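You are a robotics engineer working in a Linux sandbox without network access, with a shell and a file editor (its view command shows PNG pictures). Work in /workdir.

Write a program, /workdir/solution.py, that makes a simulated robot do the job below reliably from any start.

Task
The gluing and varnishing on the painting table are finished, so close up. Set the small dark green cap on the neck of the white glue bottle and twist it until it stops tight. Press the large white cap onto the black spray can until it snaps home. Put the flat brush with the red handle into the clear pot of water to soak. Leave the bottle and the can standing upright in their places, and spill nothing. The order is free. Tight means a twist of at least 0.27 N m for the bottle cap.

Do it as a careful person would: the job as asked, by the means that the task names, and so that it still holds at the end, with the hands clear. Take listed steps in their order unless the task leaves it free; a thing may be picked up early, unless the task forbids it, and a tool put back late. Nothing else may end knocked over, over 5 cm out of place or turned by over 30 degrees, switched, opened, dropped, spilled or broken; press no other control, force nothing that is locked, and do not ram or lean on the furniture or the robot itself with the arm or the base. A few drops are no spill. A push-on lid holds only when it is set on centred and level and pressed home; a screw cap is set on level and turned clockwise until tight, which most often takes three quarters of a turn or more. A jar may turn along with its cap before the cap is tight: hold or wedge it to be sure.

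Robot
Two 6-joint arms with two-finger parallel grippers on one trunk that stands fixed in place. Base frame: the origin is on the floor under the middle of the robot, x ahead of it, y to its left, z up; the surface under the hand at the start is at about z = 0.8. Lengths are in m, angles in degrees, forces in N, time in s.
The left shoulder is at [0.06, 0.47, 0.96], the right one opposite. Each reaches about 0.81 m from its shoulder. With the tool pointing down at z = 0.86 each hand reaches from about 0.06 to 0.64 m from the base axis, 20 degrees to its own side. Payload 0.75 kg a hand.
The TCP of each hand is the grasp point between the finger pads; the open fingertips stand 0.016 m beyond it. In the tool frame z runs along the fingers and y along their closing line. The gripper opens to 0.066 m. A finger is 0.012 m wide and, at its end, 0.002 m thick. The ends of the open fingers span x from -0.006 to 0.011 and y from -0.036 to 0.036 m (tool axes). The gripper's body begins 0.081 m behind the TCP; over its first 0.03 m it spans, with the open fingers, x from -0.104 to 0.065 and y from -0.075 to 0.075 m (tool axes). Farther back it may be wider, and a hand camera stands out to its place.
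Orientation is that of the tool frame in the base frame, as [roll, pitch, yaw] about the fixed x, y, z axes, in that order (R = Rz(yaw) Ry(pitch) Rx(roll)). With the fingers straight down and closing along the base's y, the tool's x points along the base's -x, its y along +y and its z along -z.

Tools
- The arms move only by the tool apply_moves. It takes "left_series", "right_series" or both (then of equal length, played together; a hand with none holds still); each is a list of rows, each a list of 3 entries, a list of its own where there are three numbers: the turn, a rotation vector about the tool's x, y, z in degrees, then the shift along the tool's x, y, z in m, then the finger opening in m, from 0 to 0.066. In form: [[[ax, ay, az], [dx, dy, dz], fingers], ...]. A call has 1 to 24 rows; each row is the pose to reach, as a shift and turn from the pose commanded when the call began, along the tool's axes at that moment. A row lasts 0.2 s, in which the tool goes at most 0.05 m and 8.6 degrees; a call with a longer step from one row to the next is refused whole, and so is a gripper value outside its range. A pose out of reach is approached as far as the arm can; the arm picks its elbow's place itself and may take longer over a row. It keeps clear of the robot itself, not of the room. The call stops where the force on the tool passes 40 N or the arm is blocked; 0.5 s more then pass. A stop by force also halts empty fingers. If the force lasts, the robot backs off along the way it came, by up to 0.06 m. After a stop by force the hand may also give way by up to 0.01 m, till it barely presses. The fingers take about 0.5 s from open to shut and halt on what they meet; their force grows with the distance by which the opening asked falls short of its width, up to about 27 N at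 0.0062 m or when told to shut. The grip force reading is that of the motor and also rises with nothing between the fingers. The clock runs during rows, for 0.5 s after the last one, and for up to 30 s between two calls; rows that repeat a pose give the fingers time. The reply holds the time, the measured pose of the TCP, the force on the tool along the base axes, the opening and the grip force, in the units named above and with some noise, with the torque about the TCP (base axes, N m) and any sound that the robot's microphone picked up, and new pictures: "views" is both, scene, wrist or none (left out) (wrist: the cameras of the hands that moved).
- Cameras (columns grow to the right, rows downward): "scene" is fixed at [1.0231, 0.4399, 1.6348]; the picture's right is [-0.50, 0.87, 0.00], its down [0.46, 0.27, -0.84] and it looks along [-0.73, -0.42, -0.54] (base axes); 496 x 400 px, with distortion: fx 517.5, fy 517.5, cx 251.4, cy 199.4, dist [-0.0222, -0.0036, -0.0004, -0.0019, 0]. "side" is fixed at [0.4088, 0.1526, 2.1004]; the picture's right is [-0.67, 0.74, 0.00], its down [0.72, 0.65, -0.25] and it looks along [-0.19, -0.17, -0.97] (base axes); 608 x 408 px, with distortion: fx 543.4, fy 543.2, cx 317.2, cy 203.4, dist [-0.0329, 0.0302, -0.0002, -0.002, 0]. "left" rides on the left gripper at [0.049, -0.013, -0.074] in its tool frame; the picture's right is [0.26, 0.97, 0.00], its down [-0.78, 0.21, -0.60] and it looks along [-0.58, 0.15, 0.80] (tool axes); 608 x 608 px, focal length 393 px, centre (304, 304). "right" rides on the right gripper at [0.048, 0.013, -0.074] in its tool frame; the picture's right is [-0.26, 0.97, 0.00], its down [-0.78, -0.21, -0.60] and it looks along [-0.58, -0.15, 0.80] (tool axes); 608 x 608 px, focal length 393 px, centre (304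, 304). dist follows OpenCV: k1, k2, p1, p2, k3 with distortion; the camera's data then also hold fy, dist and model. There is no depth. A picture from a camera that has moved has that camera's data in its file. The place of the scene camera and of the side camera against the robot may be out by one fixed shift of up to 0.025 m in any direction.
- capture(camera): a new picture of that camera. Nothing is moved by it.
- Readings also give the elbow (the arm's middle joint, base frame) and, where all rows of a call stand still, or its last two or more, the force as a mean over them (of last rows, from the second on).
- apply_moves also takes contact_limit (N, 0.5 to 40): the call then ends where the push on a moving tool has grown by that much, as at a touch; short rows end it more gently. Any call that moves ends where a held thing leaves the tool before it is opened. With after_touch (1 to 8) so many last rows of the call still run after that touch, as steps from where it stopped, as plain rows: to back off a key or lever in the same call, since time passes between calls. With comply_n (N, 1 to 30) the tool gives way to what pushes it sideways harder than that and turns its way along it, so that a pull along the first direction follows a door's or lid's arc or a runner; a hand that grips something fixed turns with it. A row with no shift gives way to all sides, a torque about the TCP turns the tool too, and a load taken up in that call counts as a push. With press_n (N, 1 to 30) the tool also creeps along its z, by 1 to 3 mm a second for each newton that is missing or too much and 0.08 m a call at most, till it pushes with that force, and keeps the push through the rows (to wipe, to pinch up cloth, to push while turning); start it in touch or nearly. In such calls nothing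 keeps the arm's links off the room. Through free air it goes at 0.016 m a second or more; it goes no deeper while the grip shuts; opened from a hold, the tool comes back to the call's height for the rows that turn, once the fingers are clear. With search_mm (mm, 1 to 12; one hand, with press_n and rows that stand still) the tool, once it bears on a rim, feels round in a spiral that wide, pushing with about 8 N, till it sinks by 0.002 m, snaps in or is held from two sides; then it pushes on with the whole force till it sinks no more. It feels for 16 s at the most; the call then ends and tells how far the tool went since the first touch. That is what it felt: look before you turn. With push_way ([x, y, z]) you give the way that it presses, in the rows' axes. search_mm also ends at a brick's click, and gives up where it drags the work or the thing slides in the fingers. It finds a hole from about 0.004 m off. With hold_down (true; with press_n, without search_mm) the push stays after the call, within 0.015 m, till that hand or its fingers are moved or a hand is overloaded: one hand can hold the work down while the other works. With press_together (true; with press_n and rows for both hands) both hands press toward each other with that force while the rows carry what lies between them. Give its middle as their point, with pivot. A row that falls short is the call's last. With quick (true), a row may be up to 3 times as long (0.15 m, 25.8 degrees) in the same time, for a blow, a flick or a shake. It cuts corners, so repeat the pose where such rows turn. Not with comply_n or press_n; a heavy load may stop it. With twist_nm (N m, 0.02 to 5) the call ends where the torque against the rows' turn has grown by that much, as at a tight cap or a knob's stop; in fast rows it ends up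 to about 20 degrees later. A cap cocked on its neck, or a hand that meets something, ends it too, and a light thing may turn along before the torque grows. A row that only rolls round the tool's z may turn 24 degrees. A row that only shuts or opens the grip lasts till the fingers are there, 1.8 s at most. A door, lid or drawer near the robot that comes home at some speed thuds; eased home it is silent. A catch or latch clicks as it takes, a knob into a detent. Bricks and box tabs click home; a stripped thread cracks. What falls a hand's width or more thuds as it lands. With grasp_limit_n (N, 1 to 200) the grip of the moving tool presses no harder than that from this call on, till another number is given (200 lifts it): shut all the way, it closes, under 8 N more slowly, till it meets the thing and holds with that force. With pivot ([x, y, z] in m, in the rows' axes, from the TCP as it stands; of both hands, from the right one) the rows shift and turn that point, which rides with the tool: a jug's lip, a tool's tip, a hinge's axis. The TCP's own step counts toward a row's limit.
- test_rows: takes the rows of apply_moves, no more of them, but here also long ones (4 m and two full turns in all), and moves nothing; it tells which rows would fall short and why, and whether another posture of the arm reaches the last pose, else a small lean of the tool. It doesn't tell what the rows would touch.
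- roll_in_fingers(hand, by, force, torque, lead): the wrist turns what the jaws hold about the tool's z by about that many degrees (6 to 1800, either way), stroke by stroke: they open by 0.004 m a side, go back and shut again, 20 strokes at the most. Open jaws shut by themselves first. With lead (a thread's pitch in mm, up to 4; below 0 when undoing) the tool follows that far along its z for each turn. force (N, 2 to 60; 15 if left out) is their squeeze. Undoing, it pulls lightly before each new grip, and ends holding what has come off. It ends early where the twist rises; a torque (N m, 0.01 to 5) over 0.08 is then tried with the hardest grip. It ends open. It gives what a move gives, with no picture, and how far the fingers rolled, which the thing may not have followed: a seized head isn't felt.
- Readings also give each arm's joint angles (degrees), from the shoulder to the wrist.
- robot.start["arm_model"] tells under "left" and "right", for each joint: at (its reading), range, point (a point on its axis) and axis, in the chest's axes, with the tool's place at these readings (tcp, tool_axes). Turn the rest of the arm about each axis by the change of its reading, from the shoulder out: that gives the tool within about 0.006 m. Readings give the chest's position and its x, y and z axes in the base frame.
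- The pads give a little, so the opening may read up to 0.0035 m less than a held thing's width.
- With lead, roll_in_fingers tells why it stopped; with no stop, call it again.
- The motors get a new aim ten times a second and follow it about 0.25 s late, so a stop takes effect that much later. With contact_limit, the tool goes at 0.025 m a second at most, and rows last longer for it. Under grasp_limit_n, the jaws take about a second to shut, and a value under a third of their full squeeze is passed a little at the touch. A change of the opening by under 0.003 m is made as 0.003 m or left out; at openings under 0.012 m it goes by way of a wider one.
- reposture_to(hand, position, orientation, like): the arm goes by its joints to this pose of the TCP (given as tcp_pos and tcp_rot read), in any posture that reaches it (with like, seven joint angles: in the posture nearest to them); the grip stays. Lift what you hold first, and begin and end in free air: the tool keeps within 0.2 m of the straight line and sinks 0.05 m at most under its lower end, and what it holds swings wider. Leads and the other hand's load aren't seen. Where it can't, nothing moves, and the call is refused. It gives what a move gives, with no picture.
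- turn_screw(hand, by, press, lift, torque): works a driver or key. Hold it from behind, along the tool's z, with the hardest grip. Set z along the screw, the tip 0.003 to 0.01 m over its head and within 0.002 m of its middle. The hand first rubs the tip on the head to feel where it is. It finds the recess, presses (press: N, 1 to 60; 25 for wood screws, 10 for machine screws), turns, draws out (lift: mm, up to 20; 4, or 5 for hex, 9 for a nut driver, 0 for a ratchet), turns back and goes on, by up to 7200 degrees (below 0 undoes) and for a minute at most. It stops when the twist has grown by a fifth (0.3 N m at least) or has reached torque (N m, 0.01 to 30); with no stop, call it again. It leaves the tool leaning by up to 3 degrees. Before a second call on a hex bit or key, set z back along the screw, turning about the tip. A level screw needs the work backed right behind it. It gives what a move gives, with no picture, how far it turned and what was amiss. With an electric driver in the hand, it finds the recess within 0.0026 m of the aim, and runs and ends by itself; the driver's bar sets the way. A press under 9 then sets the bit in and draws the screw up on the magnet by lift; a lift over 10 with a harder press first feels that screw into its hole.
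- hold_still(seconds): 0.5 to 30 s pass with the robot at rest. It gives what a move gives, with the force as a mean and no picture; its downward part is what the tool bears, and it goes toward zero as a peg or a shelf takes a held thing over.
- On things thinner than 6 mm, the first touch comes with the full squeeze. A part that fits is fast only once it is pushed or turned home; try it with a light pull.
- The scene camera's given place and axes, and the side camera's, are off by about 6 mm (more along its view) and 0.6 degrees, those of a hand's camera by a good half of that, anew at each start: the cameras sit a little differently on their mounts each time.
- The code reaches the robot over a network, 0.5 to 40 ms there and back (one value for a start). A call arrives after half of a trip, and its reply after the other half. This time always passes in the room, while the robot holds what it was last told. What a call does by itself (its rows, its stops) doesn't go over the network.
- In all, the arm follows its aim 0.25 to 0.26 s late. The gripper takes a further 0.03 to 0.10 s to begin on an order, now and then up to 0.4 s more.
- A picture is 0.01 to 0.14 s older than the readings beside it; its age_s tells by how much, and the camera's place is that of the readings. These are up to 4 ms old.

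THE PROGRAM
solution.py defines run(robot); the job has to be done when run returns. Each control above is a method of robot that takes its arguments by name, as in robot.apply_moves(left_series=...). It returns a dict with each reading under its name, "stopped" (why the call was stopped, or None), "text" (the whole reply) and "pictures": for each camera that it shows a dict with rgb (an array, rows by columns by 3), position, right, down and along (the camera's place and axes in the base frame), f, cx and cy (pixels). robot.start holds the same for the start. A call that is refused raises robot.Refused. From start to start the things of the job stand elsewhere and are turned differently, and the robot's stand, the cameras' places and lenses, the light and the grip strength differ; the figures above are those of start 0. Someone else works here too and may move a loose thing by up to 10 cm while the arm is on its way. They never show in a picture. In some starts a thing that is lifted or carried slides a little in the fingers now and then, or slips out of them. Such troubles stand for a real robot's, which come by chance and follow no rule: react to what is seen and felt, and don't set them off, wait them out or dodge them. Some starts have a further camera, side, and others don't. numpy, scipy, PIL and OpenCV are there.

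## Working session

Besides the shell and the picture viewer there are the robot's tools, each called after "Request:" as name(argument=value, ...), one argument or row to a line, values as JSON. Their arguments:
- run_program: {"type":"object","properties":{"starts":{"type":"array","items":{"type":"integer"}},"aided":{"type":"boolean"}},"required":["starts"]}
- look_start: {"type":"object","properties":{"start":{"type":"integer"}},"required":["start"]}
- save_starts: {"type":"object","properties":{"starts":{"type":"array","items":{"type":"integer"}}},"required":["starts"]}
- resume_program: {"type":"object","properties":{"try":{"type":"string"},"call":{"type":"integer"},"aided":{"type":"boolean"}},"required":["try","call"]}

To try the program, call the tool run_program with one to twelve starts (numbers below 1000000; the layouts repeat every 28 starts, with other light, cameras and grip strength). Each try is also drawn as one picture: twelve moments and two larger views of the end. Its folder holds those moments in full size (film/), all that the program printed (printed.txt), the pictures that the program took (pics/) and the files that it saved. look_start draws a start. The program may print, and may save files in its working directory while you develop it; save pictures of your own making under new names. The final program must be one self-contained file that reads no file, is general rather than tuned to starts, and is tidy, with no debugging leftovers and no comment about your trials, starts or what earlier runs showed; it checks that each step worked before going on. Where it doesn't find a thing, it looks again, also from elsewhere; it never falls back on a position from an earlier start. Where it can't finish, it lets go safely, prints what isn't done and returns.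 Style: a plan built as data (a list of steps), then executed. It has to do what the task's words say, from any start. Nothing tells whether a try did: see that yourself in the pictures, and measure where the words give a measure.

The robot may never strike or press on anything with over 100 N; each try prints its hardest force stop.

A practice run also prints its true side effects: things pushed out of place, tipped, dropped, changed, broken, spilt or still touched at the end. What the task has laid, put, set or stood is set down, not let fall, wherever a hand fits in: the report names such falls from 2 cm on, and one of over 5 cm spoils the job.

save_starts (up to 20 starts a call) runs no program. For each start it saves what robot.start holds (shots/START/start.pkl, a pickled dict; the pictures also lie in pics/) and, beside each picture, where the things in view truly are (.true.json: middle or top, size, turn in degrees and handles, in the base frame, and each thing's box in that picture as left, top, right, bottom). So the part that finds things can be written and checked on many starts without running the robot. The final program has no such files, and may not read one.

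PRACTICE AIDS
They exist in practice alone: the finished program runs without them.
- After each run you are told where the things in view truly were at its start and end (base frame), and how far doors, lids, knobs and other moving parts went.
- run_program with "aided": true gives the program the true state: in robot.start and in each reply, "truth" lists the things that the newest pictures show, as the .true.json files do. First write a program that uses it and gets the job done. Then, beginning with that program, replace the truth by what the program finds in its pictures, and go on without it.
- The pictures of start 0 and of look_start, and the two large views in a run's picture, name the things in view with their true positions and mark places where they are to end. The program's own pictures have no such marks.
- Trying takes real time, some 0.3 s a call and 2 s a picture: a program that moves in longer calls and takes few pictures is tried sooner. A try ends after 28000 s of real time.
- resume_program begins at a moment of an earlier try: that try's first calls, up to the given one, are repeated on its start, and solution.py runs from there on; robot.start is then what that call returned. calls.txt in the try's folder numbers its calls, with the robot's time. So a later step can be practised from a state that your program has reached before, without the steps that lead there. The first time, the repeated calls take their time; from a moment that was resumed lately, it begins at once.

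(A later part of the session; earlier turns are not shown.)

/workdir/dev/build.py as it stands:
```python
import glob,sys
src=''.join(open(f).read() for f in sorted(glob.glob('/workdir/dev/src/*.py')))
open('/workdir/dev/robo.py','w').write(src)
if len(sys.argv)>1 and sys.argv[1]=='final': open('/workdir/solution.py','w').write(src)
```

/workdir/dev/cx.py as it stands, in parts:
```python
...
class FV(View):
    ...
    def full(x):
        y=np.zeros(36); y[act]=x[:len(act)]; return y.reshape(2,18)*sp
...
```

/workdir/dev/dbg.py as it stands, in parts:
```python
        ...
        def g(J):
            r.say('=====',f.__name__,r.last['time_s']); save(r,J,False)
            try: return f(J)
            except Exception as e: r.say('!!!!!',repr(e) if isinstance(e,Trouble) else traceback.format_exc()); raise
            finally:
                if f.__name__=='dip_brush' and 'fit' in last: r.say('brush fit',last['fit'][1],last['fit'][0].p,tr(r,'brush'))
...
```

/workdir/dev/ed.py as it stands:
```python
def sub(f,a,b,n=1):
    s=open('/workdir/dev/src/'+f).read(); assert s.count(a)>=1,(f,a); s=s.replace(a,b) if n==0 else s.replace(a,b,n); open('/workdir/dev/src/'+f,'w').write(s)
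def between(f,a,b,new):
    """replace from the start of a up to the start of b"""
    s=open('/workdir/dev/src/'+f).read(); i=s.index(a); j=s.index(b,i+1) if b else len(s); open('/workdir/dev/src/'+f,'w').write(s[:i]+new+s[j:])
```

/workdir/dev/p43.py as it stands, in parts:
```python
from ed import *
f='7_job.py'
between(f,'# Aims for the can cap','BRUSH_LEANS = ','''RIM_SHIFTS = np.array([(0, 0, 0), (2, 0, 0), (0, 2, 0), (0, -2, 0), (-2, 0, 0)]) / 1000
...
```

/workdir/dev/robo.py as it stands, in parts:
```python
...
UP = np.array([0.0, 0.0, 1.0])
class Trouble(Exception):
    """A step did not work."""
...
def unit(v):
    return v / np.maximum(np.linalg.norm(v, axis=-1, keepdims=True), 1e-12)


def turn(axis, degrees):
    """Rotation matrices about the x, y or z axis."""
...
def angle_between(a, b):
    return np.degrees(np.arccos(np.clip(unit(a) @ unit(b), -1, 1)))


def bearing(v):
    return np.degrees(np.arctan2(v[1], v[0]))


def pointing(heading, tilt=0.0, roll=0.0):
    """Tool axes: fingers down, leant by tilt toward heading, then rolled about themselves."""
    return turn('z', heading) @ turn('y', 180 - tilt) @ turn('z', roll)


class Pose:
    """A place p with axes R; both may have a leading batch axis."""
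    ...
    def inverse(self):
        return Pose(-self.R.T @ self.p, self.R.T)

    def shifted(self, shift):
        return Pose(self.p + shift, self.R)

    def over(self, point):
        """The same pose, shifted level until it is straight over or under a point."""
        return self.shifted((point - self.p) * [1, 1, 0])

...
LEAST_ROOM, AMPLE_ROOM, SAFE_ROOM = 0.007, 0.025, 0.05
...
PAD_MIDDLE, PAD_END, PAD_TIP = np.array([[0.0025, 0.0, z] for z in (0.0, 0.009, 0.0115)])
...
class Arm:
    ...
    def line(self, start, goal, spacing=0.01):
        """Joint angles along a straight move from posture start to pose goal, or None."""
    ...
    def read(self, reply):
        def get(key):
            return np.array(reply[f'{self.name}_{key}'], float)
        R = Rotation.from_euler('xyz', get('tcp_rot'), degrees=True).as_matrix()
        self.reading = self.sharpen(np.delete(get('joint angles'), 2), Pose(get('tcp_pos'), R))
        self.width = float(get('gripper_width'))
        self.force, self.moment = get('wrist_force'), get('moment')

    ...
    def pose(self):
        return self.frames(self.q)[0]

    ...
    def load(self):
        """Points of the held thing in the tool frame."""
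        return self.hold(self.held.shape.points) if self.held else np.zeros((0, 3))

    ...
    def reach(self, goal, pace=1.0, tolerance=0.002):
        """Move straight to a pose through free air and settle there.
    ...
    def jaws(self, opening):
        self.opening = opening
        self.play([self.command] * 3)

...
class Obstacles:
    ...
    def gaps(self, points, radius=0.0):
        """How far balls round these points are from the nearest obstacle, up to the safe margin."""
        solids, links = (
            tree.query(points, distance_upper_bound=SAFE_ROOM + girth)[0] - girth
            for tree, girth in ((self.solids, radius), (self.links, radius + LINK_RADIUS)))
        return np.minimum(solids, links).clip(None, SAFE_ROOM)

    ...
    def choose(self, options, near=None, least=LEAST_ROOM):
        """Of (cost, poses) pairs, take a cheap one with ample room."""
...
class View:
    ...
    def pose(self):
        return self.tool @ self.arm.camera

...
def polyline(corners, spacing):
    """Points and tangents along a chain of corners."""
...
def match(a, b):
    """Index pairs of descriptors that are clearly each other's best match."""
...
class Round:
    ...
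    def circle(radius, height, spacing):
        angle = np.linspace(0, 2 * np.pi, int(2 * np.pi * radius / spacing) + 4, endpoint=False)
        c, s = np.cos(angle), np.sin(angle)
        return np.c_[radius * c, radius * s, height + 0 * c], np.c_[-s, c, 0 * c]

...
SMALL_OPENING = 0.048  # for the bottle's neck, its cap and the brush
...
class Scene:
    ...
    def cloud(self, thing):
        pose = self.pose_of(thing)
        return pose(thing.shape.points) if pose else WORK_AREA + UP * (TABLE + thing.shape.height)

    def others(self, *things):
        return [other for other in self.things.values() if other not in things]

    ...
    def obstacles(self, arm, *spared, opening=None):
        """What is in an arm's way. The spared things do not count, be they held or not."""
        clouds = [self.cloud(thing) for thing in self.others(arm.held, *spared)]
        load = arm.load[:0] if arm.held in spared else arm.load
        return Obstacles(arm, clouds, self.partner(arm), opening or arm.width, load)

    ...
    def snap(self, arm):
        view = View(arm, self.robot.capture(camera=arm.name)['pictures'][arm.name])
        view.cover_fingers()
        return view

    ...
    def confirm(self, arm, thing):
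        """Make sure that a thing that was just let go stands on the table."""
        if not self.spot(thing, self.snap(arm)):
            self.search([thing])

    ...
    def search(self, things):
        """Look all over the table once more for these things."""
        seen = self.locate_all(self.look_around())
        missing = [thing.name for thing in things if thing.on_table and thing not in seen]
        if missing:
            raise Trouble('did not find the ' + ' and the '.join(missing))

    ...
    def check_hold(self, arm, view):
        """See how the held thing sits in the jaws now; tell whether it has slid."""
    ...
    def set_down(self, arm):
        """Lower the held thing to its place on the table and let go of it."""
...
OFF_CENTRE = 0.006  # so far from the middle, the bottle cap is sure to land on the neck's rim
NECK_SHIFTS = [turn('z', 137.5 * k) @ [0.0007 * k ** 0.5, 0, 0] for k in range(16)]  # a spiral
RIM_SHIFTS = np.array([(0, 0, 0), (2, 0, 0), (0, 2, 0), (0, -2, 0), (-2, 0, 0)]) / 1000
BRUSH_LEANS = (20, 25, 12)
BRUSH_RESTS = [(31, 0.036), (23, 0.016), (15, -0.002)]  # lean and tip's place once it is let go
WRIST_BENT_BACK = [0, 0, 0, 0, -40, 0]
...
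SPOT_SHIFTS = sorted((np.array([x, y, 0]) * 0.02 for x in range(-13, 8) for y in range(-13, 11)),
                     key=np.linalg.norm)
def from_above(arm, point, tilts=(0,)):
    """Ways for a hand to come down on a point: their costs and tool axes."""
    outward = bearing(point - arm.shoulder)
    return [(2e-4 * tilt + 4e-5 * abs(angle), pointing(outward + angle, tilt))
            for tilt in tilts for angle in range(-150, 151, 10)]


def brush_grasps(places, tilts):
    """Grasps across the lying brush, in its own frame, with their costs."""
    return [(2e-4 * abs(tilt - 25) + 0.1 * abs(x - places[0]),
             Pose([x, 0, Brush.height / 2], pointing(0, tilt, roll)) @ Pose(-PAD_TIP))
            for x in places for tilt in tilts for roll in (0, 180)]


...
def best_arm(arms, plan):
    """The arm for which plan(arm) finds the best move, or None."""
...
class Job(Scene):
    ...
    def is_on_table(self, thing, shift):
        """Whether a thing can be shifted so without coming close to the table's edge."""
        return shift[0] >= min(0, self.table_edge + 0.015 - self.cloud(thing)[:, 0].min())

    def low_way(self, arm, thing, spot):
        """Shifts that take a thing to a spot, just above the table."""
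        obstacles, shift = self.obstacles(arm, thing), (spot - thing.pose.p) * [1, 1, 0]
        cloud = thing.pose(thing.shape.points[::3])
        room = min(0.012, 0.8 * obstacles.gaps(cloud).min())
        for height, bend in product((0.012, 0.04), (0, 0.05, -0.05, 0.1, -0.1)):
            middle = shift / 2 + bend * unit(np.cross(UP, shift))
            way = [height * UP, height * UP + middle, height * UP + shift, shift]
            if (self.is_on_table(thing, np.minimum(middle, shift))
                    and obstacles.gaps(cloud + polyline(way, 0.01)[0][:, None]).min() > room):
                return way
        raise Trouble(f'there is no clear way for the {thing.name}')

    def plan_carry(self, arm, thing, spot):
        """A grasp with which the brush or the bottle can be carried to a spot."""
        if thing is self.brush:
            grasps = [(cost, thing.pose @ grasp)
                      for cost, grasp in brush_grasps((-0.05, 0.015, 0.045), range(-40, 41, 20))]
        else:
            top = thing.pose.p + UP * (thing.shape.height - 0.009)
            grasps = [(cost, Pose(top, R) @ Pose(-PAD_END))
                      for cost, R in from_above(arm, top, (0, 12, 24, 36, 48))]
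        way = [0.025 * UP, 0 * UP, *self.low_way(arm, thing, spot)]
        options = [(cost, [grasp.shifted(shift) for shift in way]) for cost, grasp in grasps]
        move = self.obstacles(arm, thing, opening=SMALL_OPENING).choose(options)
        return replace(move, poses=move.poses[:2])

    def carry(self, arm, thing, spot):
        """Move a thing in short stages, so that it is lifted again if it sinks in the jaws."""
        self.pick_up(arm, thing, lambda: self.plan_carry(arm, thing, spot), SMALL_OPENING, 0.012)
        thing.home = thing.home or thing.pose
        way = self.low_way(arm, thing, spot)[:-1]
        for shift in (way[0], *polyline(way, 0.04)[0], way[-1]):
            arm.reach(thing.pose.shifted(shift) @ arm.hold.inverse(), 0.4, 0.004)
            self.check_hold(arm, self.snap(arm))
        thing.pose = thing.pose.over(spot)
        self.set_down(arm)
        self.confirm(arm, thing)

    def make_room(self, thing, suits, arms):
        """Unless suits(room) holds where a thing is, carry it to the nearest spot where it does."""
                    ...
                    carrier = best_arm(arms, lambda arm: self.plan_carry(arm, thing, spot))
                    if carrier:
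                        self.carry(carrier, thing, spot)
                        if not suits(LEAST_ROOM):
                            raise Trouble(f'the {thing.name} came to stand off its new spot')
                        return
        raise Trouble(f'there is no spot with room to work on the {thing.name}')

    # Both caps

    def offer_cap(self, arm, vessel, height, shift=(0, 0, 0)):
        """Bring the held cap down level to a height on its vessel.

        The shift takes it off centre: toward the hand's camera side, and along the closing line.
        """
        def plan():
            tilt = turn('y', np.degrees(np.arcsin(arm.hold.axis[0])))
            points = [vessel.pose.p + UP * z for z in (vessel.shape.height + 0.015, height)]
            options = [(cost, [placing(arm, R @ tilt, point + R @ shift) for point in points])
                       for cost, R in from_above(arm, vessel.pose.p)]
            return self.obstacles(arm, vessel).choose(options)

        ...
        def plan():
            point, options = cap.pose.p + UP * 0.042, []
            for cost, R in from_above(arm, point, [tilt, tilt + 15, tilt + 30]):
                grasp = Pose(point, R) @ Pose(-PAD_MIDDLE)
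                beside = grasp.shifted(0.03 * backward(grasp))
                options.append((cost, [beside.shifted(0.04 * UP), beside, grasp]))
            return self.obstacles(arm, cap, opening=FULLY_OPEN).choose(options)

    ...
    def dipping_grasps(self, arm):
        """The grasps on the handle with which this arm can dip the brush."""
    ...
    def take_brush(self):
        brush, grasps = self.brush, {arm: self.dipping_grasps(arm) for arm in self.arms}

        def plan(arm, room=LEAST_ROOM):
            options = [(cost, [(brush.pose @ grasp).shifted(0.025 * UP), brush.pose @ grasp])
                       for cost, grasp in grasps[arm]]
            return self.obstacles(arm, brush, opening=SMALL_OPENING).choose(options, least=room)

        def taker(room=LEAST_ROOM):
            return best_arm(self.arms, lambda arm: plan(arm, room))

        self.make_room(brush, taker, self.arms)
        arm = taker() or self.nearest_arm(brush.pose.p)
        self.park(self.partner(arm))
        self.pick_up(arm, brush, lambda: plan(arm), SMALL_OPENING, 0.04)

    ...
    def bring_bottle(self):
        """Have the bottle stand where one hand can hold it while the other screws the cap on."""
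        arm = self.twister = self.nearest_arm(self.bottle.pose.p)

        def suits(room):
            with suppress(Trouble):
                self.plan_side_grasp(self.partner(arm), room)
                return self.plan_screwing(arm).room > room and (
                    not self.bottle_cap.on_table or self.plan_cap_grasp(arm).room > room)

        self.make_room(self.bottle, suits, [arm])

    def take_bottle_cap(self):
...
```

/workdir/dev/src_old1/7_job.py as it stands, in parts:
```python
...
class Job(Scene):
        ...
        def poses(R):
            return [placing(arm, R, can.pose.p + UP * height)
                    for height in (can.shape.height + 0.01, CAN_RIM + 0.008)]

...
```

```bash
cd /workdir/dev; export OMP_NUM_THREADS=1; cat > t29.py <<'EOF'
"""random landing places of the brush: can it be planned?"""
from dbg import *
import glob,sys,re,time
seed=int(sys.argv[1]); rng=np.random.default_rng(seed)
runs=sorted(glob.glob('/workdir/runs/049_*')+glob.glob('/workdir/runs/042_*'))
class Done(Exception): pass
def carry(s,arm,thing,spot):
    s.moves.append((thing.name,np.round(spot-thing.pose.p,2)[:2].tolist())); thing.pose=thing.pose.over(spot)
Job.carry=carry
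Job.park=lambda s,*a:None
def pick_up(s,arm,thing,plan,*a): plan(); raise Done
Job.pick_up=pick_up
t0=time.time()
while time.time()-t0<float(sys.argv[2]):
    d=runs[rng.integers(len(runs))]
    n=int(re.search(r'(\d+) ===== take_brush',open(d+'/dev.txt').read())[1])
    J=pickle.load(open(d+'/ck_%03d.pkl'%n,'rb'))[0]; J.moves=[]; b=J.brush
    while True:
        p=J.pot.pose.p+np.r_[rng.normal([-.03,0],[.08,.1]),0]; p[2]=.8
        b.pose=Pose(p,turn('z',rng.uniform(0,360))); c=J.cloud(b)
        if p[0]>J.table_edge+.02 and J.obstacles(J.left,b).gaps(c).min()>.001 and all(np.linalg.norm((c-t.pose.p)[:,:2],axis=1).min()>t.shape.radius for t in J.others(b)): break
    t=time.time(); y=bearing(b.pose.R[:,0])
    try: J.take_brush()
    except Done: o='ok'
    except Trouble as e: o=str(e)
    print(d[-12:],np.round(p[:2],3).tolist(),round(y),'pot',np.round(p-J.pot.pose.p,2)[:2].tolist(),o,J.moves,'%.0fs'%(time.time()-t),flush=True)
EOF
(timeout 560 python t29.py 1 480 > mc1.txt 2>&1 &) ; timeout 560 python t29.py 2 480 > mc2.txt 2>&1; cat mc1.txt mc2.txt | grep -c " ok "; cat mc1.txt mc2.txt | grep -v " ok " | cut -c1-150
```

```text
120
042_start156 [0.406, -0.045] 163 pot [-0.04, -0.05] there is no spot with room to work on the brush [] 26s
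042_start152 [0.449, -0.135] -149 pot [0.01, -0.1] there is no spot with room to work on the brush [] 19s
042_start155 [0.303, -0.135] -180 pot [-0.06, -0.1] there is no spot with room to work on the brush [] 10s
049_start157 [0.516, 0.023] 130 pot [0.13, 0.02] there is no spot with room to work on the brush [] 14s
042_start152 [0.463, 0.1] -34 pot [0.02, 0.13] there is no spot with room to work on the brush [] 23s
042_start151 [0.341, 0.049] -140 pot [-0.05, 0.05] there is no spot with room to work on the brush [] 17s
049_start158 [0.39, -0.206] -167 pot [-0.07, -0.13] there is no spot with room to work on the brush [] 6s
042_start156 [0.345, -0.015] 102 pot [-0.1, -0.02] there is no spot with room to work on the brush [] 28s
042_start147 [0.432, 0.034] 178 pot [0.01, 0.16] there is no spot with room to work on the brush [] 6s
049_start160 [0.445, -0.113] -165 pot [-0.01, -0.11] there is no spot with room to work on the brush [] 8s
042_start149 [0.613, -0.208] -111 pot [0.14, -0.17] there is no spot with room to work on the brush [] 17s
049_start160 [0.351, -0.021] 138 pot [-0.1, -0.02] there is no spot with room to work on the brush [] 7s
049_start161 [0.369, 0.122] 113 pot [-0.06, 0.01] there is no spot with room to work on the brush [] 11s
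049_start159 [0.61, 0.0] -27 pot [0.14, 0.09] there is no spot with room to work on the brush [] 15s
049_start161 [0.365, 0.038] 142 pot [-0.07, -0.08] there is no spot with room to work on the brush [] 8s
049_start159 [0.487, -0.158] 7 pot [0.02, -0.07] there is no spot with room to work on the brush [] 22s
042_start153 [0.503, 0.031] -40 pot [0.02, 0.06] there is no spot with room to work on the brush [] 19s
042_start146 [0.52, -0.121] 47 pot [0.15, -0.08] there is no spot with room to work on the brush [] 32s
049_start166 [0.392, -0.08] 179 pot [-0.01, -0.07] there is no spot with room to work on the brush [] 11s
042_start146 [0.437, -0.007] 133 pot [0.07, 0.04] there is no spot with room to work on the brush [] 21s
049_start165 [0.575, 0.117] 68 pot [0.11, 0.11] there is no spot with room to work on the brush [] 19s
042_start151 [0.301, 0.044] -132 pot [-0.09, 0.05] there is no spot with room to work on the brush [] 13s
042_start156 [0.385, 0.028] -139 pot [-0.06, 0.02] there is no spot with room to work on the brush [] 14s
049_start160 [0.514, 0.101] 164 pot [0.06, 0.1] there is no spot with room to work on the brush [] 6s
049_start161 [0.361, -0.018] -142 pot [-0.07, -0.13] there is no spot with room to work on the brush [] 10s
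042_start147 [0.55, -0.105] 88 pot [0.13, 0.02] there is no spot with room to work on the brush [] 33s
042_start156 [0.603, 0.076] -144 pot [0.15, 0.07] there is no spot with room to work on the brush [] 11s
042_start148 [0.356, -0.005] 131 pot [-0.09, -0.01] there is no spot with room to work on the brush [] 15s
049_start160 [0.346, -0.071] -172 pot [-0.11, -0.07] there is no spot with room to work on the brush [] 6s
042_start154 [0.412, -0.11] 39 pot [0.03, -0.07] there is no spot with room to work on the brush [] 27s
042_start151 [0.43, -0.27] 25 pot [0.04, -0.27] there is no spot with room to work on the brush [] 31s
042_start152 [0.35, 0.044] 174 pot [-0.09, 0.08] there is no spot with room to work on the brush [] 10s
042_start152 [0.452, -0.116] 163 pot [0.01, -0.08] there is no spot with room to work on the brush [] 33s
049_start160 [0.531, -0.056] -132 pot [0.08, -0.05] there is no spot with room to work on the brush [] 7s
042_start153 [0.482, -0.126] -123 pot [0.0, -0.1] there is no spot with room to work on the brush [] 8s
049_start162 [0.355, -0.089] -164 pot [-0.01, -0.11] there is no spot with room to work on the brush [] 17s
049_start166 [0.465, -0.013] 67 pot [0.06, -0.01] there is no spot with room to work on the brush [] 30s
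049_start163 [0.53, 0.018] -138 pot [0.09, 0.12] there is no spot with room to work on the brush [] 9s
049_start166 [0.516, 0.031] 144 pot [0.11, 0.04] there is no spot with room to work on the brush [] 12s
049_start164 [0.371, -0.08] -167 pot [-0.0, -0.09] there is no spot with room to work on the brush [] 10s
049_start160 [0.507, -0.068] -1 pot [0.05, -0.07] there is no spot with room to work on the brush [] 29s
042_start151 [0.608, -0.067] -136 pot [0.21, -0.07] there is no spot with room to work on the brush [] 8s
042_start155 [0.439, -0.086] 76 pot [0.08, -0.05] there is no spot with room to work on the brush [] 44s
```

```bash
cd /workdir/dev; export OMP_NUM_THREADS=1; cat > t30.py <<'EOF'
"""why no plan?"""
from dbg import *
import glob,sys,re,time
L=[l for l in open('mc%s.txt'%sys.argv[1]) if ' ok ' not in l]
def grasps(places,tilts,yaws=(0,),sides=(0,)):
    return [(0,Pose([x,0,.005],turn('z',w)@turn('x',sd)@pointing(0,t,r))@Pose(-PAD_TIP)) for x in places for t in tilts for r in (0,180) for w in yaws for sd in sides]
for l in L:
    m=re.match(r'(\S+) (\[.*?\]) (\S+)',l); d='/workdir/runs/'+m[1]
    n=int(re.search(r'(\d+) ===== take_brush',open(d+'/dev.txt').read())[1])
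    J=pickle.load(open(d+'/ck_%03d.pkl'%n,'rb'))[0]; b=J.brush
    b.pose=Pose([*eval(m[2]),.8],turn('z',float(m[3]))); o=[]
    def best(G,opening,*sp):
        r=[]
        for a in J.arms:
            try: r.append(J.obstacles(a,b,*sp,opening=opening).choose([(c,[(b.pose@g).shifted(.025*UP),b.pose@g]) for c,g in G],least=0.002).room)
            except Trouble: r.append(0)
        return round(1e3*max(r))
    P=(-.08,-.065,-.05,-.02,.015,.045,.075)
    G0=grasps((-.05,.015,.045),range(-40,41,20)); G1=grasps(P,range(-60,61,15)); G2=grasps(P,range(-60,61,20),(0,25,-25)); G3=grasps(P,range(-60,61,20),(0,25,-25),(0,12,-12))
    print(l[:l.index('there')],best(G0,.048),best(G1,.048),best(G1,.036),best(G2,.04),best(G3,.04),'nobottle',best(G0,.048,J.bottle),flush=True)
EOF
(timeout 560 python t30.py 1 > w1.txt 2>&1 &) ; timeout 560 python t30.py 2 > w2.txt 2>&1; sleep 20; cat w1.txt w2.txt
```

```text
042_start156 [0.406, -0.045] 163 pot [-0.04, -0.05]  0 3 6 13 16 nobottle 0
042_start152 [0.449, -0.135] -149 pot [0.01, -0.1]  0 0 0 7 22 nobottle 0
042_start155 [0.303, -0.135] -180 pot [-0.06, -0.1]  29 29 29 29 29 nobottle 29
049_start157 [0.516, 0.023] 130 pot [0.13, 0.02]  3 8 8 16 22 nobottle 3
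042_start152 [0.463, 0.1] -34 pot [0.02, 0.13]  0 0 0 15 22 nobottle 30
042_start151 [0.341, 0.049] -140 pot [-0.05, 0.05]  18 20 20 25 25 nobottle 18
049_start158 [0.39, -0.206] -167 pot [-0.07, -0.13]  29 28 28 29 29 nobottle 29
042_start156 [0.345, -0.015] 102 pot [-0.1, -0.02]  21 22 22 27 27 nobottle 29
042_start147 [0.432, 0.034] 178 pot [0.01, 0.16]  17 29 29 29 29 nobottle 29
049_start160 [0.445, -0.113] -165 pot [-0.01, -0.11]  27 25 28 27 27 nobottle 27
042_start149 [0.613, -0.208] -111 pot [0.14, -0.17]  0 18 20 19 22 nobottle 0
049_start160 [0.351, -0.021] 138 pot [-0.1, -0.02]  29 29 29 29 29 nobottle 29
049_start161 [0.369, 0.122] 113 pot [-0.06, 0.01]  3 6 6 16 21 nobottle 18
049_start159 [0.61, 0.0] -27 pot [0.14, 0.09]  0 0 0 0 0 nobottle 23
049_start161 [0.365, 0.038] 142 pot [-0.07, -0.08]  29 29 29 29 29 nobottle 29
049_start159 [0.487, -0.158] 7 pot [0.02, -0.07]  0 0 0 0 7 nobottle 0
042_start153 [0.503, 0.031] -40 pot [0.02, 0.06]  0 0 0 8 11 nobottle 15
042_start146 [0.52, -0.121] 47 pot [0.15, -0.08]  0 0 0 27 27 nobottle 0
049_start166 [0.392, -0.08] 179 pot [-0.01, -0.07]  20 29 29 26 26 nobottle 20
042_start146 [0.437, -0.007] 133 pot [0.07, 0.04]  0 20 23 29 29 nobottle 0
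042_start149 [0.578, 0.116] 141 pot [0.1, 0.16]  0 0 0 8 8 nobottle 29
049_start165 [0.575, 0.117] 68 pot [0.11, 0.11]  0 0 0 25 25 nobottle 0
042_start151 [0.301, 0.044] -132 pot [-0.09, 0.05]  29 29 29 29 29 nobottle 29
042_start156 [0.385, 0.028] -139 pot [-0.06, 0.02]  2 2 2 6 16 nobottle 2
049_start160 [0.514, 0.101] 164 pot [0.06, 0.1]  0 10 10 18 22 nobottle 22
049_start161 [0.361, -0.018] -142 pot [-0.07, -0.13]  5 16 17 29 29 nobottle 5
042_start147 [0.55, -0.105] 88 pot [0.13, 0.02]  0 0 0 8 13 nobottle 0
042_start156 [0.603, 0.076] -144 pot [0.15, 0.07]  0 0 0 0 7 nobottle 0
042_start148 [0.356, -0.005] 131 pot [-0.09, -0.01]  4 17 17 28 28 nobottle 29
049_start160 [0.346, -0.071] -172 pot [-0.11, -0.07]  29 29 29 29 29 nobottle 29
042_start154 [0.412, -0.11] 39 pot [0.03, -0.07]  0 0 0 0 4 nobottle 0
042_start151 [0.43, -0.27] 25 pot [0.04, -0.27]  0 20 20 29 29 nobottle 0
042_start152 [0.35, 0.044] 174 pot [-0.09, 0.08]  29 25 25 29 29 nobottle 29
042_start152 [0.452, -0.116] 163 pot [0.01, -0.08]  0 14 16 20 26 nobottle 0
049_start160 [0.531, -0.056] -132 pot [0.08, -0.05]  0 0 0 0 0 nobottle 0
042_start153 [0.482, -0.126] -123 pot [0.0, -0.1]  16 19 19 27 27 nobottle 16
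049_start162 [0.355, -0.089] -164 pot [-0.01, -0.11]  0 0 0 7 25 nobottle 0
049_start166 [0.465, -0.013] 67 pot [0.06, -0.01]  20 20 20 29 29 nobottle 20
049_start163 [0.53, 0.018] -138 pot [0.09, 0.12]  0 0 0 3 3 nobottle 0
049_start166 [0.516, 0.031] 144 pot [0.11, 0.04]  0 17 17 21 22 nobottle 0
049_start164 [0.371, -0.08] -167 pot [-0.0, -0.09]  26 29 29 26 26 nobottle 26
049_start160 [0.507, -0.068] -1 pot [0.05, -0.07]  0 0 0 5 5 nobottle 0
042_start151 [0.608, -0.067] -136 pot [0.21, -0.07]  0 0 0 0 20 nobottle 0
042_start155 [0.439, -0.086] 76 pot [0.08, -0.05]  9 22 22 15 15 nobottle 9
```

```bash
cd /workdir/dev; export OMP_NUM_THREADS=1; cat > t31.py <<'EOF'
"""brush displaced by up to 10 cm: can it be planned?"""
from dbg import *
import glob,sys,re,time
seed=int(sys.argv[1]); rng=np.random.default_rng(seed)
runs=sorted(glob.glob('/workdir/runs/049_*')+glob.glob('/workdir/runs/042_*')+glob.glob('/workdir/runs/040_*'))
class Done(Exception): pass
def carry(s,arm,thing,spot):
    s.moves.append((thing.name,np.round(spot-thing.pose.p,2)[:2].tolist())); thing.pose=thing.pose.over(spot)
Job.carry=carry
Job.park=lambda s,*a:None
def pick_up(s,arm,thing,plan,*a): plan(); raise Done
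Job.pick_up=pick_up
t0=time.time()
while time.time()-t0<float(sys.argv[2]):
    d=runs[rng.integers(len(runs))]
    n=int(re.search(r'(\d+) ===== take_brush',open(d+'/dev.txt').read())[1])
    J=pickle.load(open(d+'/ck_%03d.pkl'%n,'rb'))[0]; J.moves=[]; b=J.brush; p0=b.pose
    for k in range(100):
        b.pose=p0.shifted(turn('z',rng.uniform(0,360))@[rng.uniform(.05,.1),0,0]); c=J.cloud(b); p=b.pose.p
        if c[:,0].min()>J.table_edge-.01 and all(np.linalg.norm((c-t.pose.p)[:,:2],axis=1).min()>t.shape.radius+.005 for t in J.others(b)): break
    else: continue
    t=time.time(); y=bearing(b.pose.R[:,0])
    try: J.take_brush()
    except Done: o='ok'
    except Trouble as e: o=str(e)
    print(d[-12:],np.round(p[:2],3).tolist(),round(y),'pot',np.round(p-J.pot.pose.p,2)[:2].tolist(),o,J.moves,'%.0fs'%(time.time()-t),flush=True)
EOF
(timeout 560 python t31.py 1 300 > mc3.txt 2>&1 &) ; timeout 560 python t31.py 2 300 > mc4.txt 2>&1; cat mc3.txt mc4.txt | grep -c " ok "; cat mc3.txt mc4.txt | grep -c "('brush"; cat mc3.txt mc4.txt | grep -v " ok " | cut -c1-150
```

```text
185
54
042_start154 [0.305, 0.005] 85 pot [-0.08, 0.05] there is no spot with room to work on the brush [] 39s
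042_start131 [0.342, -0.139] -99 pot [-0.13, -0.05] there is no spot with room to work on the brush [] 14s
049_start157 [0.306, -0.08] -69 pot [-0.08, -0.08] there is no spot with room to work on the brush [] 49s
040_start126 [0.301, -0.004] 85 pot [-0.08, 0.04] there is no spot with room to work on the brush [] 41s
040_start146 [0.305, -0.088] -75 pot [-0.06, -0.04] there is no spot with room to work on the brush [] 47s
049_start162 [0.281, -0.026] 102 pot [-0.09, -0.05] there is no spot with room to work on the brush [] 21s
040_start144 [0.377, 0.006] -66 pot [-0.08, 0.13] there is no spot with room to work on the brush [] 13s
042_start152 [0.353, -0.053] 64 pot [-0.09, -0.02] there is no spot with room to work on the brush [] 20s
042_start152 [0.325, -0.103] 64 pot [-0.12, -0.07] there is no spot with room to work on the brush [] 18s
049_start162 [0.301, 0.004] 102 pot [-0.07, -0.02] there is no spot with room to work on the brush [] 25s
040_start131 [0.382, -0.023] -99 pot [-0.09, 0.07] there is no spot with room to work on the brush [] 23s
```

```bash
cd /workdir/dev; sed -n '/===== take_brush/,/===== dip_brush/p' /workdir/runs/049_start158/dev.txt | grep -v LOCATE | cut -c1-160 | head -30; echo; sed -n '/===== take_brush/,/===== dip_brush/p' /workdir/runs/049_start164/dev.txt | grep -v "LOCATE [cpb][aoo]" | cut -c1-160 | head -24
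```

```text
 65 ===== take_brush 132.2
 66 jaws left 0.048 -> 0.0479 at [0.2743, 0.3539, 1.1632]
 69 locate brush 1 True sup 0.7 p [0.3489, -0.0246, 0.8004] moved [-1.0, 0.8, 0.0] err [1.9, -0.6]
 71 reach left [0.3458, 0.0228, 0.8419] calls 2 err [-0.3, 0.3, 1.2] [0.1, -0.3, 0.1] q [58.0, 43.0, 66.0, -0.0, 71.0, 151.0]
 72 locate brush 1 True sup 0.77 p [0.3487, -0.0234, 0.7996] moved [-0.1, 1.2, -0.9] err [1.7, 0.6]
 74 reach left [0.3456, 0.024, 0.8411] calls 2 err [-0.7, -0.1, 1.1] [0.2, -0.6, -0.1] q [57.0, 43.0, 67.0, -0.0, 71.0, 151.0]
 75 reach left [0.3456, 0.024, 0.8161] calls 1 err [-0.8, 0.5, -1.6] [0.1, 0.0, 0.2] q [57.0, 44.0, 69.0, -0.0, 67.0, 151.0]
 76 jaws left 0.0 -> 0.0238 at [0.3451, 0.0249, 0.8172]
 78 reach left [0.3451, 0.0249, 0.8292] calls 2 err [-0.9, 0.8, 1.5] [-0.3, -0.4, 0.2] q [57.0, 43.0, 68.0, -0.0, 69.0, 151.0]
 79 hold brush sup 0.87 p [45.4, -1.7, 6.7] change [-3.1, -1.0, -10.8] [-0.8, 13.1, -2.7] w 0.0238 truth ([0.346, -0.023, 0.816], 94.0, 1)
 79 !!!!! Trouble('there is no clear way for the brush')
 79 ===== make_safe 152.7
 80 hold brush sup 0.82 p [45.2, -1.6, 6.8] change [-2.1, -1.7, -10.6] [-0.5, 13.1, -2.6] w 0.0238 truth ([0.346, -0.023, 0.816], 94.0, 1)
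 83 reach left [0.346, 0.0237, 0.8202] calls 3 err [-0.0, 0.1, 2.2] [-0.0, -0.1, 0.1] q [58.0, 44.0, 68.0, -0.0, 68.0, 151.0]
 85 jaws left 0.048 -> 0.0473 at [0.3511, 0.024, 0.8163]
 88 reach left [0.3462, 0.0237, 0.8571] calls 3 err [0.9, -0.3, -1.5] [0.2, 0.2, 0.1] q [58.0, 41.0, 66.0, -1.0, 73.0, 151.0]
124 ===== park 234.6
124 ===== lay_brush_flat 234.6
124 ===== take_brush 234.6
127 locate brush 1 True sup 0.71 p [0.3497, -0.0258, 0.8005] moved [-1.2, 0.9, 0.3] err [1.7, 0.2]
131 reach left [0.3468, 0.0216, 0.842] calls 4 err [0.9, 0.6, 0.8] [0.1, 0.1, -0.3] q [58.0, 43.0, 66.0, -0.0, 71.0, 151.0]
132 locate brush 1 True sup 0.73 p [0.3493, -0.025, 0.7995] moved [-0.4, 0.8, -1.0] err [1.3, 1.0]
134 reach left [0.3464, 0.0224, 0.841] calls 2 err [-0.1, -0.1, -0.0] [0.3, 0.3, 0.2] q [57.0, 43.0, 67.0, -0.0, 70.0, 151.0]
136 reach left [0.3464, 0.0224, 0.816] calls 2 err [-0.6, -0.1, -0.3] [0.2, 0.1, 0.1] q [57.0, 45.0, 68.0, -0.0, 67.0, 151.0]
137 jaws left 0.0 -> 0.0238 at [0.3472, 0.0238, 0.8163]
139 reach left [0.3472, 0.0238, 0.8283] calls 2 err [-0.2, 0.8, 1.3] [-0.3, -0.2, 0.1] q [57.0, 44.0, 67.0, -0.0, 69.0, 151.0]
140 hold brush sup 0.82 p [47.8, 0.6, 15.5] change [-1.1, -0.6, -1.3] [0.1, 0.6, -0.2] w 0.0238 truth ([0.348, -0.025, 0.816], 93.0, 0)
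141 reach left [0.3468, 0.0225, 0.8277] calls 1 err [-0.5, -0.4, -0.8] [0.0, -0.0, 0.1] q [57.0, 44.0, 67.0, -0.0, 69.0, 151.0]
142 hold brush sup 0.8 p [47.8, 0.5, 15.4] change [0.2, -0.1, -0.8] [0.0, 0.7, -0.1] w 0.0238 truth ([0.348, -0.026, 0.818], 93.0, 0)
145 reach left [0.3422, 0.017, 0.8278] calls 3 err [0.2, -0.4, 0.4] [0.3, -0.1, 0.0] q [58.0, 44.0, 66.0, -0.0, 69.0, 152.0]

 69 ===== take_brush 137.4
 70 jaws left 0.048 -> 0.048 at [0.2685, 0.3497, 1.1602]
 72 locate brush 1 False sup 0.3 p [0.2544, 0.1551, 0.8006] moved [-21.5, -12.3, 0.6] err [-44.6, 41.1]
107 LOCATE brush 14 True sup 0.59 p [0.2983, 0.1145, 0.8006] moved [22.5, -52.8, 0.6] err [-0.7, 0.5]
107 !!!!! Trouble('the left hand has no room to work')
107 ===== make_safe 215.4
143 LOCATE brush 14 True sup 0.61 p [0.2984, 0.1143, 0.7999] moved [0.1, -0.2, -0.7] err [-0.6, 0.3]
143 ===== park 293.9
143 ===== lay_brush_flat 293.9
143 ===== take_brush 293.9
146 locate brush 1 True sup 0.7 p [0.2982, 0.1164, 0.8005] moved [-0.3, 2.1, 0.6] err [-0.8, 2.4]
148 reach left [0.2958, 0.1337, 0.842] calls 2 err [-1.3, 0.0, 1.2] [0.2, 0.1, -0.2] q [55.0, 22.0, 104.0, -0.0, 54.0, 153.0]
149 locate brush 1 True sup 0.7 p [0.2979, 0.1172, 0.8001] moved [-0.2, 0.8, -0.5] err [-1.1, 3.2]
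151 reach left [0.2956, 0.1346, 0.8416] calls 2 err [0.2, 0.1, 0.3] [0.1, 0.4, 0.2] q [55.0, 22.0, 104.0, 0.0, 54.0, 152.0]
153 reach left [0.2956, 0.1346, 0.8166] calls 2 err [-0.5, 0.9, 0.1] [-0.1, 0.0, -0.2] q [55.0, 24.0, 105.0, 0.0, 50.0, 153.0]
154 jaws left 0.0 -> 0.024 at [0.2951, 0.1354, 0.8165]
156 reach left [0.2951, 0.1354, 0.8285] calls 2 err [-0.5, 1.0, 0.7] [-0.3, -0.2, 0.5] q [55.0, 23.0, 105.0, 0.0, 53.0, 152.0]
157 hold brush sup 0.75 p [18.9, 1.0, 16.7] change [0.4, 1.3, 0.3] [-0.3, 1.0, -0.4] w 0.024 truth ([0.296, 0.114, 0.816], 97.0, 1)
160 reach left [0.2965, 0.1357, 0.8291] calls 3 err [1.2, 0.6, 0.5] [-0.2, 0.1, -0.0] q [55.0, 24.0, 104.0, -1.0, 53.0, 153.0]
161 hold brush sup 0.76 p [18.9, 1.0, 16.6] change [0.0, -0.0, -0.1] [-0.0, 0.3, -0.1] w 0.024 truth ([0.298, 0.113, 0.817], 97.0, 1)
163 reach left [0.2966, 0.1549, 0.8292] calls 2 err [-0.6, -0.5, 0.1] [0.0, 0.1, 0.2] q [53.0, 21.0, 108.0, -1.0, 52.0, 151.0]
164 hold brush sup 0.78 p [18.8, 1.1, 16.8] change [-0.1, 0.1, 0.2] [-0.0, -0.1, 0.0] w 0.024 truth ([0.299, 0.134, 0.817], 97.0, 1)
165 reach left [0.2969, 0.1934, 0.8293] calls 1 err [-0.3, -0.9, -1.4] [-0.2, -0.1, 0.4] q [50.0, 17.0, 115.0, -1.0, 50.0, 147.0]
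166 hold brush sup 0.76 p [18.9, 1.0, 16.6] change [0.1, -0.0, -0.2] [-0.0, 0.2, -0.1] w 0.024 truth ([0.3, 0.172, 0.819], 97.0, 1)
```

```bash
cd /workdir/dev; export OMP_NUM_THREADS=1; (timeout 560 python t30.py 3 > w3.txt 2>&1 &) ; timeout 560 python t30.py 4 > w4.txt 2>&1; sleep 15; cat w3.txt w4.txt
```

```text
042_start154 [0.305, 0.005] 85 pot [-0.08, 0.05]  3 9 9 24 25 nobottle 29
042_start131 [0.342, -0.139] -99 pot [-0.13, -0.05]  7 16 16 29 29 nobottle 7
049_start157 [0.306, -0.08] -69 pot [-0.08, -0.08]  0 19 19 26 26 nobottle 0
040_start126 [0.301, -0.004] 85 pot [-0.08, 0.04]  4 7 7 23 25 nobottle 27
042_start152 [0.309, -0.12] 64 pot [-0.13, -0.09]  12 13 13 19 26 nobottle 12
040_start146 [0.305, -0.088] -75 pot [-0.06, -0.04]  4 16 19 12 22 nobottle 4
049_start162 [0.281, -0.026] 102 pot [-0.09, -0.05]  0 23 26 19 25 nobottle 0
040_start144 [0.377, 0.006] -66 pot [-0.08, 0.13]  2 11 9 8 15 nobottle 30
042_start152 [0.353, -0.053] 64 pot [-0.09, -0.02]  0 5 5 13 20 nobottle 0
042_start152 [0.325, -0.103] 64 pot [-0.12, -0.07]  5 5 5 16 25 nobottle 5
049_start162 [0.301, 0.004] 102 pot [-0.07, -0.02]  0 28 28 17 25 nobottle 0
040_start131 [0.382, -0.023] -99 pot [-0.09, 0.07]  5 17 17 29 29 nobottle 25
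```

```bash
cd /workdir/dev; export OMP_NUM_THREADS=1; cat > p50.py <<'EOF'
from ed import *
f='7_job.py'
sub(f,"for k in range(16)]  # a spiral","for k in range(28)]  # a spiral")
between(f,'    def low_way(self','    # Both caps','''    def low_way(self, arm, thing, spot):
        """Shifts that take a thing to a spot, just above the table."""
        obstacles, shift = self.obstacles(arm, thing), (spot - thing.pose.p) * [1, 1, 0]
        cloud = thing.pose(thing.shape.points[::3])
        at_start, at_end = (0.8 * obstacles.gaps(cloud + end).min() for end in (0, shift))
        room = min(0.012, at_start, max(at_end, LEAST_ROOM))
        for height, bend in product((0.012, 0.04), (0, 0.05, -0.05, 0.1, -0.1)):
            middle = shift / 2 + bend * unit(np.cross(UP, shift))
            way = [height * UP, height * UP + middle, height * UP + shift, shift]
            if (self.is_on_table(thing, np.minimum(middle, shift))
                    and obstacles.gaps(cloud + polyline(way, 0.01)[0][:, None]).min() > room):
                return way
        raise Trouble(f'there is no clear way for the {thing.name}')

    def plan_carry(self, arm, thing, way):
        """A grasp with which the brush or the bottle can be carried along a way."""
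        if thing is self.brush:
            grasps = [(cost, thing.pose @ grasp)
                      for cost, grasp in brush_grasps(CARRYING_PLACES, range(-60, 61, 15))]
        else:
            top = thing.pose.p + UP * (thing.shape.height - 0.009)
            grasps = [(cost, Pose(top, R) @ Pose(-PAD_END))
                      for cost, R in from_above(arm, top, (0, 12, 24, 36, 48))]
        options = [(cost, [grasp.shifted(shift) for shift in (0.025 * UP, 0, *way)])
                   for cost, grasp in grasps]
        move = self.obstacles(arm, thing, opening=SMALL_OPENING).choose(options)
        return replace(move, poses=move.poses[:2])

    def carry(self, arm, thing, spot):
        """Move a thing in short stages, so that it is lifted again if it sinks in the jaws."""
        way = []

        def plan():
            way[:] = self.low_way(arm, thing, spot)
            return self.plan_carry(arm, thing, way)

        self.pick_up(arm, thing, plan, SMALL_OPENING, 0.012)
        thing.home = thing.home or thing.pose
        for shift in (way[0], *polyline(way[:-1], 0.04)[0], way[-2]):
            arm.reach(thing.pose.shifted(shift) @ arm.hold.inverse(), 0.4, 0.004)
            self.check_hold(arm, self.snap(arm))
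        thing.pose = thing.pose.over(spot)
        self.set_down(arm)
        self.confirm(arm, thing)

    def make_room(self, thing, suits, arms):
        """Unless suits(room) holds where a thing is, carry it to the nearest spot where it does.

        Tell whether there is such a spot.
        """
        here = thing.pose

        def suits_at(shift, room):
            thing.pose = here.shifted(shift)
            suitable, thing.pose = suits(room), here
            return suitable

        if suits(0.012):
            return True
        for room, farthest in ((0.018, 0.15), (0.014, 0.3), (LEAST_ROOM, 0.3)):
            for shift in SPOT_SHIFTS:
                if (np.linalg.norm(shift) <= farthest and self.is_on_table(thing, shift)
                        and suits_at(shift, room)):
                    if not shift.any():
                        return True
                    spot = here.p + shift
                    carrier = best_arm(arms, lambda arm: self.plan_carry(
                        arm, thing, self.low_way(arm, thing, spot)))
                    if carrier:
                        self.carry(carrier, thing, spot)
                        if not suits(LEAST_ROOM):
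                            raise Trouble(f'the {thing.name} came to stand off its new spot')
                        return True
        return False

''')
sub(f,'''BRUSH_LEANS = (20, 25, 12)
''','''CARRYING_PLACES = (-0.05, 0.015, 0.045, -0.02, -0.065, -0.08)  # along the brush
BRUSH_LEANS = (20, 25, 12)
''')
sub(f,'''        self.make_room(brush, taker, self.arms)
''','''        def is_within_reach(room):
            return best_arm(self.arms, lambda arm: self.plan_carry(arm, brush, []))

        if not self.make_room(brush, taker, self.arms) and self.bottle.pose:
            self.make_room(self.bottle, is_within_reach, self.arms)
            self.make_room(brush, taker, self.arms)
''')
sub(f,'''        self.make_room(self.bottle, suits, [arm])
''','''        if not self.make_room(self.bottle, suits, [arm]):
            raise Trouble('there is no spot with room to work on the bottle')
''')
EOF
python p50.py; python build.py; awk 'length>100' robo.py
cat > t32.py <<'EOF'
"""re-run the failed cases"""
from dbg import *
import glob,sys,re,time
class Done(Exception): pass
def carry(s,arm,thing,spot):
    m=s.plan_carry(arm,thing,s.low_way(arm,thing,spot)); g=thing.pose.inverse()@m.poses[1]
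    s.moves.append((thing.name,np.round(spot-thing.pose.p,2)[:2].tolist(),round(g([PAD_TIP])[0,0],3),round(angle_between(g.axis,-UP)),round(m.room*1e3))); thing.pose=thing.pose.over(spot)
Job.carry=carry
Job.park=lambda s,*a:None
def pick_up(s,arm,thing,plan,*a): plan(); raise Done
Job.pick_up=pick_up
for k in sys.argv[1:]:
  for l in [l for l in open('mc%s.txt'%k) if ' ok ' not in l]:
    m=re.match(r'(\S+) (\[.*?\]) (\S+)',l); d='/workdir/runs/'+m[1]
    n=int(re.search(r'(\d+) ===== take_brush',open(d+'/dev.txt').read())[1])
    J=pickle.load(open(d+'/ck_%03d.pkl'%n,'rb'))[0]; b=J.brush; J.moves=[]
    b.pose=Pose([*eval(m[2]),.8],turn('z',float(m[3]))); t=time.time()
    try: J.take_brush()
    except Done: o='ok'
    except Trouble as e: o=str(e)
    print(l[:l.index('there')],o,J.moves,'%.0fs'%(time.time()-t),flush=True)
EOF
(timeout 560 python t32.py 3 > x3.txt 2>&1 &) ; timeout 560 python t32.py 4 > x4.txt 2>&1; sleep 15; cat x3.txt x4.txt | cut -c1-200
```

```text
042_start154 [0.305, 0.005] 85 pot [-0.08, 0.05]  ok [('bottle', [0.0, -0.02], np.float64(0.0), 12, 30), ('brush', [-0.06, 0.02], np.float64(0.045), 45, 9)] 79s
042_start131 [0.342, -0.139] -99 pot [-0.13, -0.05]  ok [('brush', [0.0, 0.06], np.float64(-0.065), 45, 15)] 2s
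049_start157 [0.306, -0.08] -69 pot [-0.08, -0.08]  ok [('brush', [-0.02, 0.0], np.float64(-0.08), 30, 19)] 2s
040_start126 [0.301, -0.004] 85 pot [-0.08, 0.04]  ok [('bottle', [0.0, 0.02], np.float64(0.0), 12, 33), ('brush', [-0.04, 0.0], np.float64(0.045), 0, 10)] 69s
042_start152 [0.309, -0.12] 64 pot [-0.13, -0.09]  the right hand has no room to work [] 37s
040_start146 [0.305, -0.088] -75 pot [-0.06, -0.04]  ok [('brush', [-0.02, 0.02], np.float64(-0.08), 30, 16)] 3s
049_start162 [0.281, -0.026] 102 pot [-0.09, -0.05]  the right hand has no room to work [] 172s
040_start144 [0.377, 0.006] -66 pot [-0.08, 0.13]  the left hand has no room to work [] 45s
042_start152 [0.353, -0.053] 64 pot [-0.09, -0.02]  the right hand has no room to work [] 103s
042_start152 [0.325, -0.103] 64 pot [-0.12, -0.07]  the right hand has no room to work [] 86s
049_start162 [0.301, 0.004] 102 pot [-0.07, -0.02]  ok [('brush', [-0.06, 0.2], np.float64(0.045), 30, 8)] 12s
040_start131 [0.382, -0.023] -99 pot [-0.09, 0.07]  ok [('brush', [-0.04, 0.0], np.float64(-0.08), 30, 17)] 2s
```

```bash
cd /workdir/dev; export OMP_NUM_THREADS=1; cat > t33.py <<'EOF'
from dbg import *
import glob,sys,re,time
C=[('042_start152',.309,-.12,64),('049_start162',.281,-.026,102),('040_start144',.377,.006,-66),('042_start152',.353,-.053,64),('042_start152',.325,-.103,64)]
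ims=[]
for run,x,y,w in C:
    d='/workdir/runs/'+run
    n=int(re.search(r'(\d+) ===== take_brush',open(d+'/dev.txt').read())[1])
    J=pickle.load(open(d+'/ck_%03d.pkl'%n,'rb'))[0]; b=J.brush; here=b.pose=Pose([x,y,.8],turn('z',w))
    im=np.full((400,600,3),255,np.uint8); px=lambda p:(int(300-p[1]*750),int(480-p[0]*750))
    for t in J.things.values():
        for p in J.cloud(t): cv2.circle(im,px(p),1,(0,0,200) if t is b else (90,90,90),-1)
    cv2.circle(im,px(here([[.09,0,0]])[0]),4,(0,0,0),-1)
    cv2.line(im,px([J.table_edge,-1]),px([J.table_edge,1]),(0,0,0))
    G={a:J.dipping_grasps(a) for a in J.arms}
    def plan(arm,room):
        return J.obstacles(arm,b,opening=SMALL_OPENING).choose([(c,[(b.pose@g).shifted(.025*UP),b.pose@g]) for c,g in G[arm]],least=room)
    st=[0,0,0]
    for s in SPOT_SHIFTS:
        if np.linalg.norm(s)>.3 or not J.is_on_table(b,s): continue
        b.pose=here.shifted(s); ok=best_arm(J.arms,lambda a:plan(a,.007)); b.pose=here
        if not ok: continue
        st[0]+=1; col=(255,0,0)
        try: J.low_way(J.left,b,here.p+s); st[1]+=1; col=(0,180,0)
        except Trouble: pass
        cv2.circle(im,px(here.p+s),3,col,-1)
    o=[]
    for a in J.arms:
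        try: m=J.plan_carry(a,b,[]); g=b.pose.inverse()@m.poses[1]; o.append((a.name,round(g([PAD_TIP])[0,0],3),round(angle_between(g.axis,-UP)),round(m.room*1e3)))
        except Trouble: pass
    print(run,st,[len(g) for g in G.values()],o,flush=True); ims.append(im)
cv2.imwrite('/workdir/dev/t33.png',np.vstack([np.hstack(ims[:3]),np.hstack(ims[3:]+[ims[0]*0])]))
EOF
timeout 560 python t33.py
```

```text
042_start152 [101, 9, 0] [12, 16] [('left', np.float64(-0.02), 45, 13), ('right', np.float64(0.045), 0, 12)]
049_start162 [116, 8, 0] [20, 16] []
040_start144 [49, 25, 0] [0, 22] [('left', np.float64(-0.08), 30, 11)]
042_start152 [107, 8, 0] [12, 16] []
042_start152 [112, 10, 0] [12, 16] []
```

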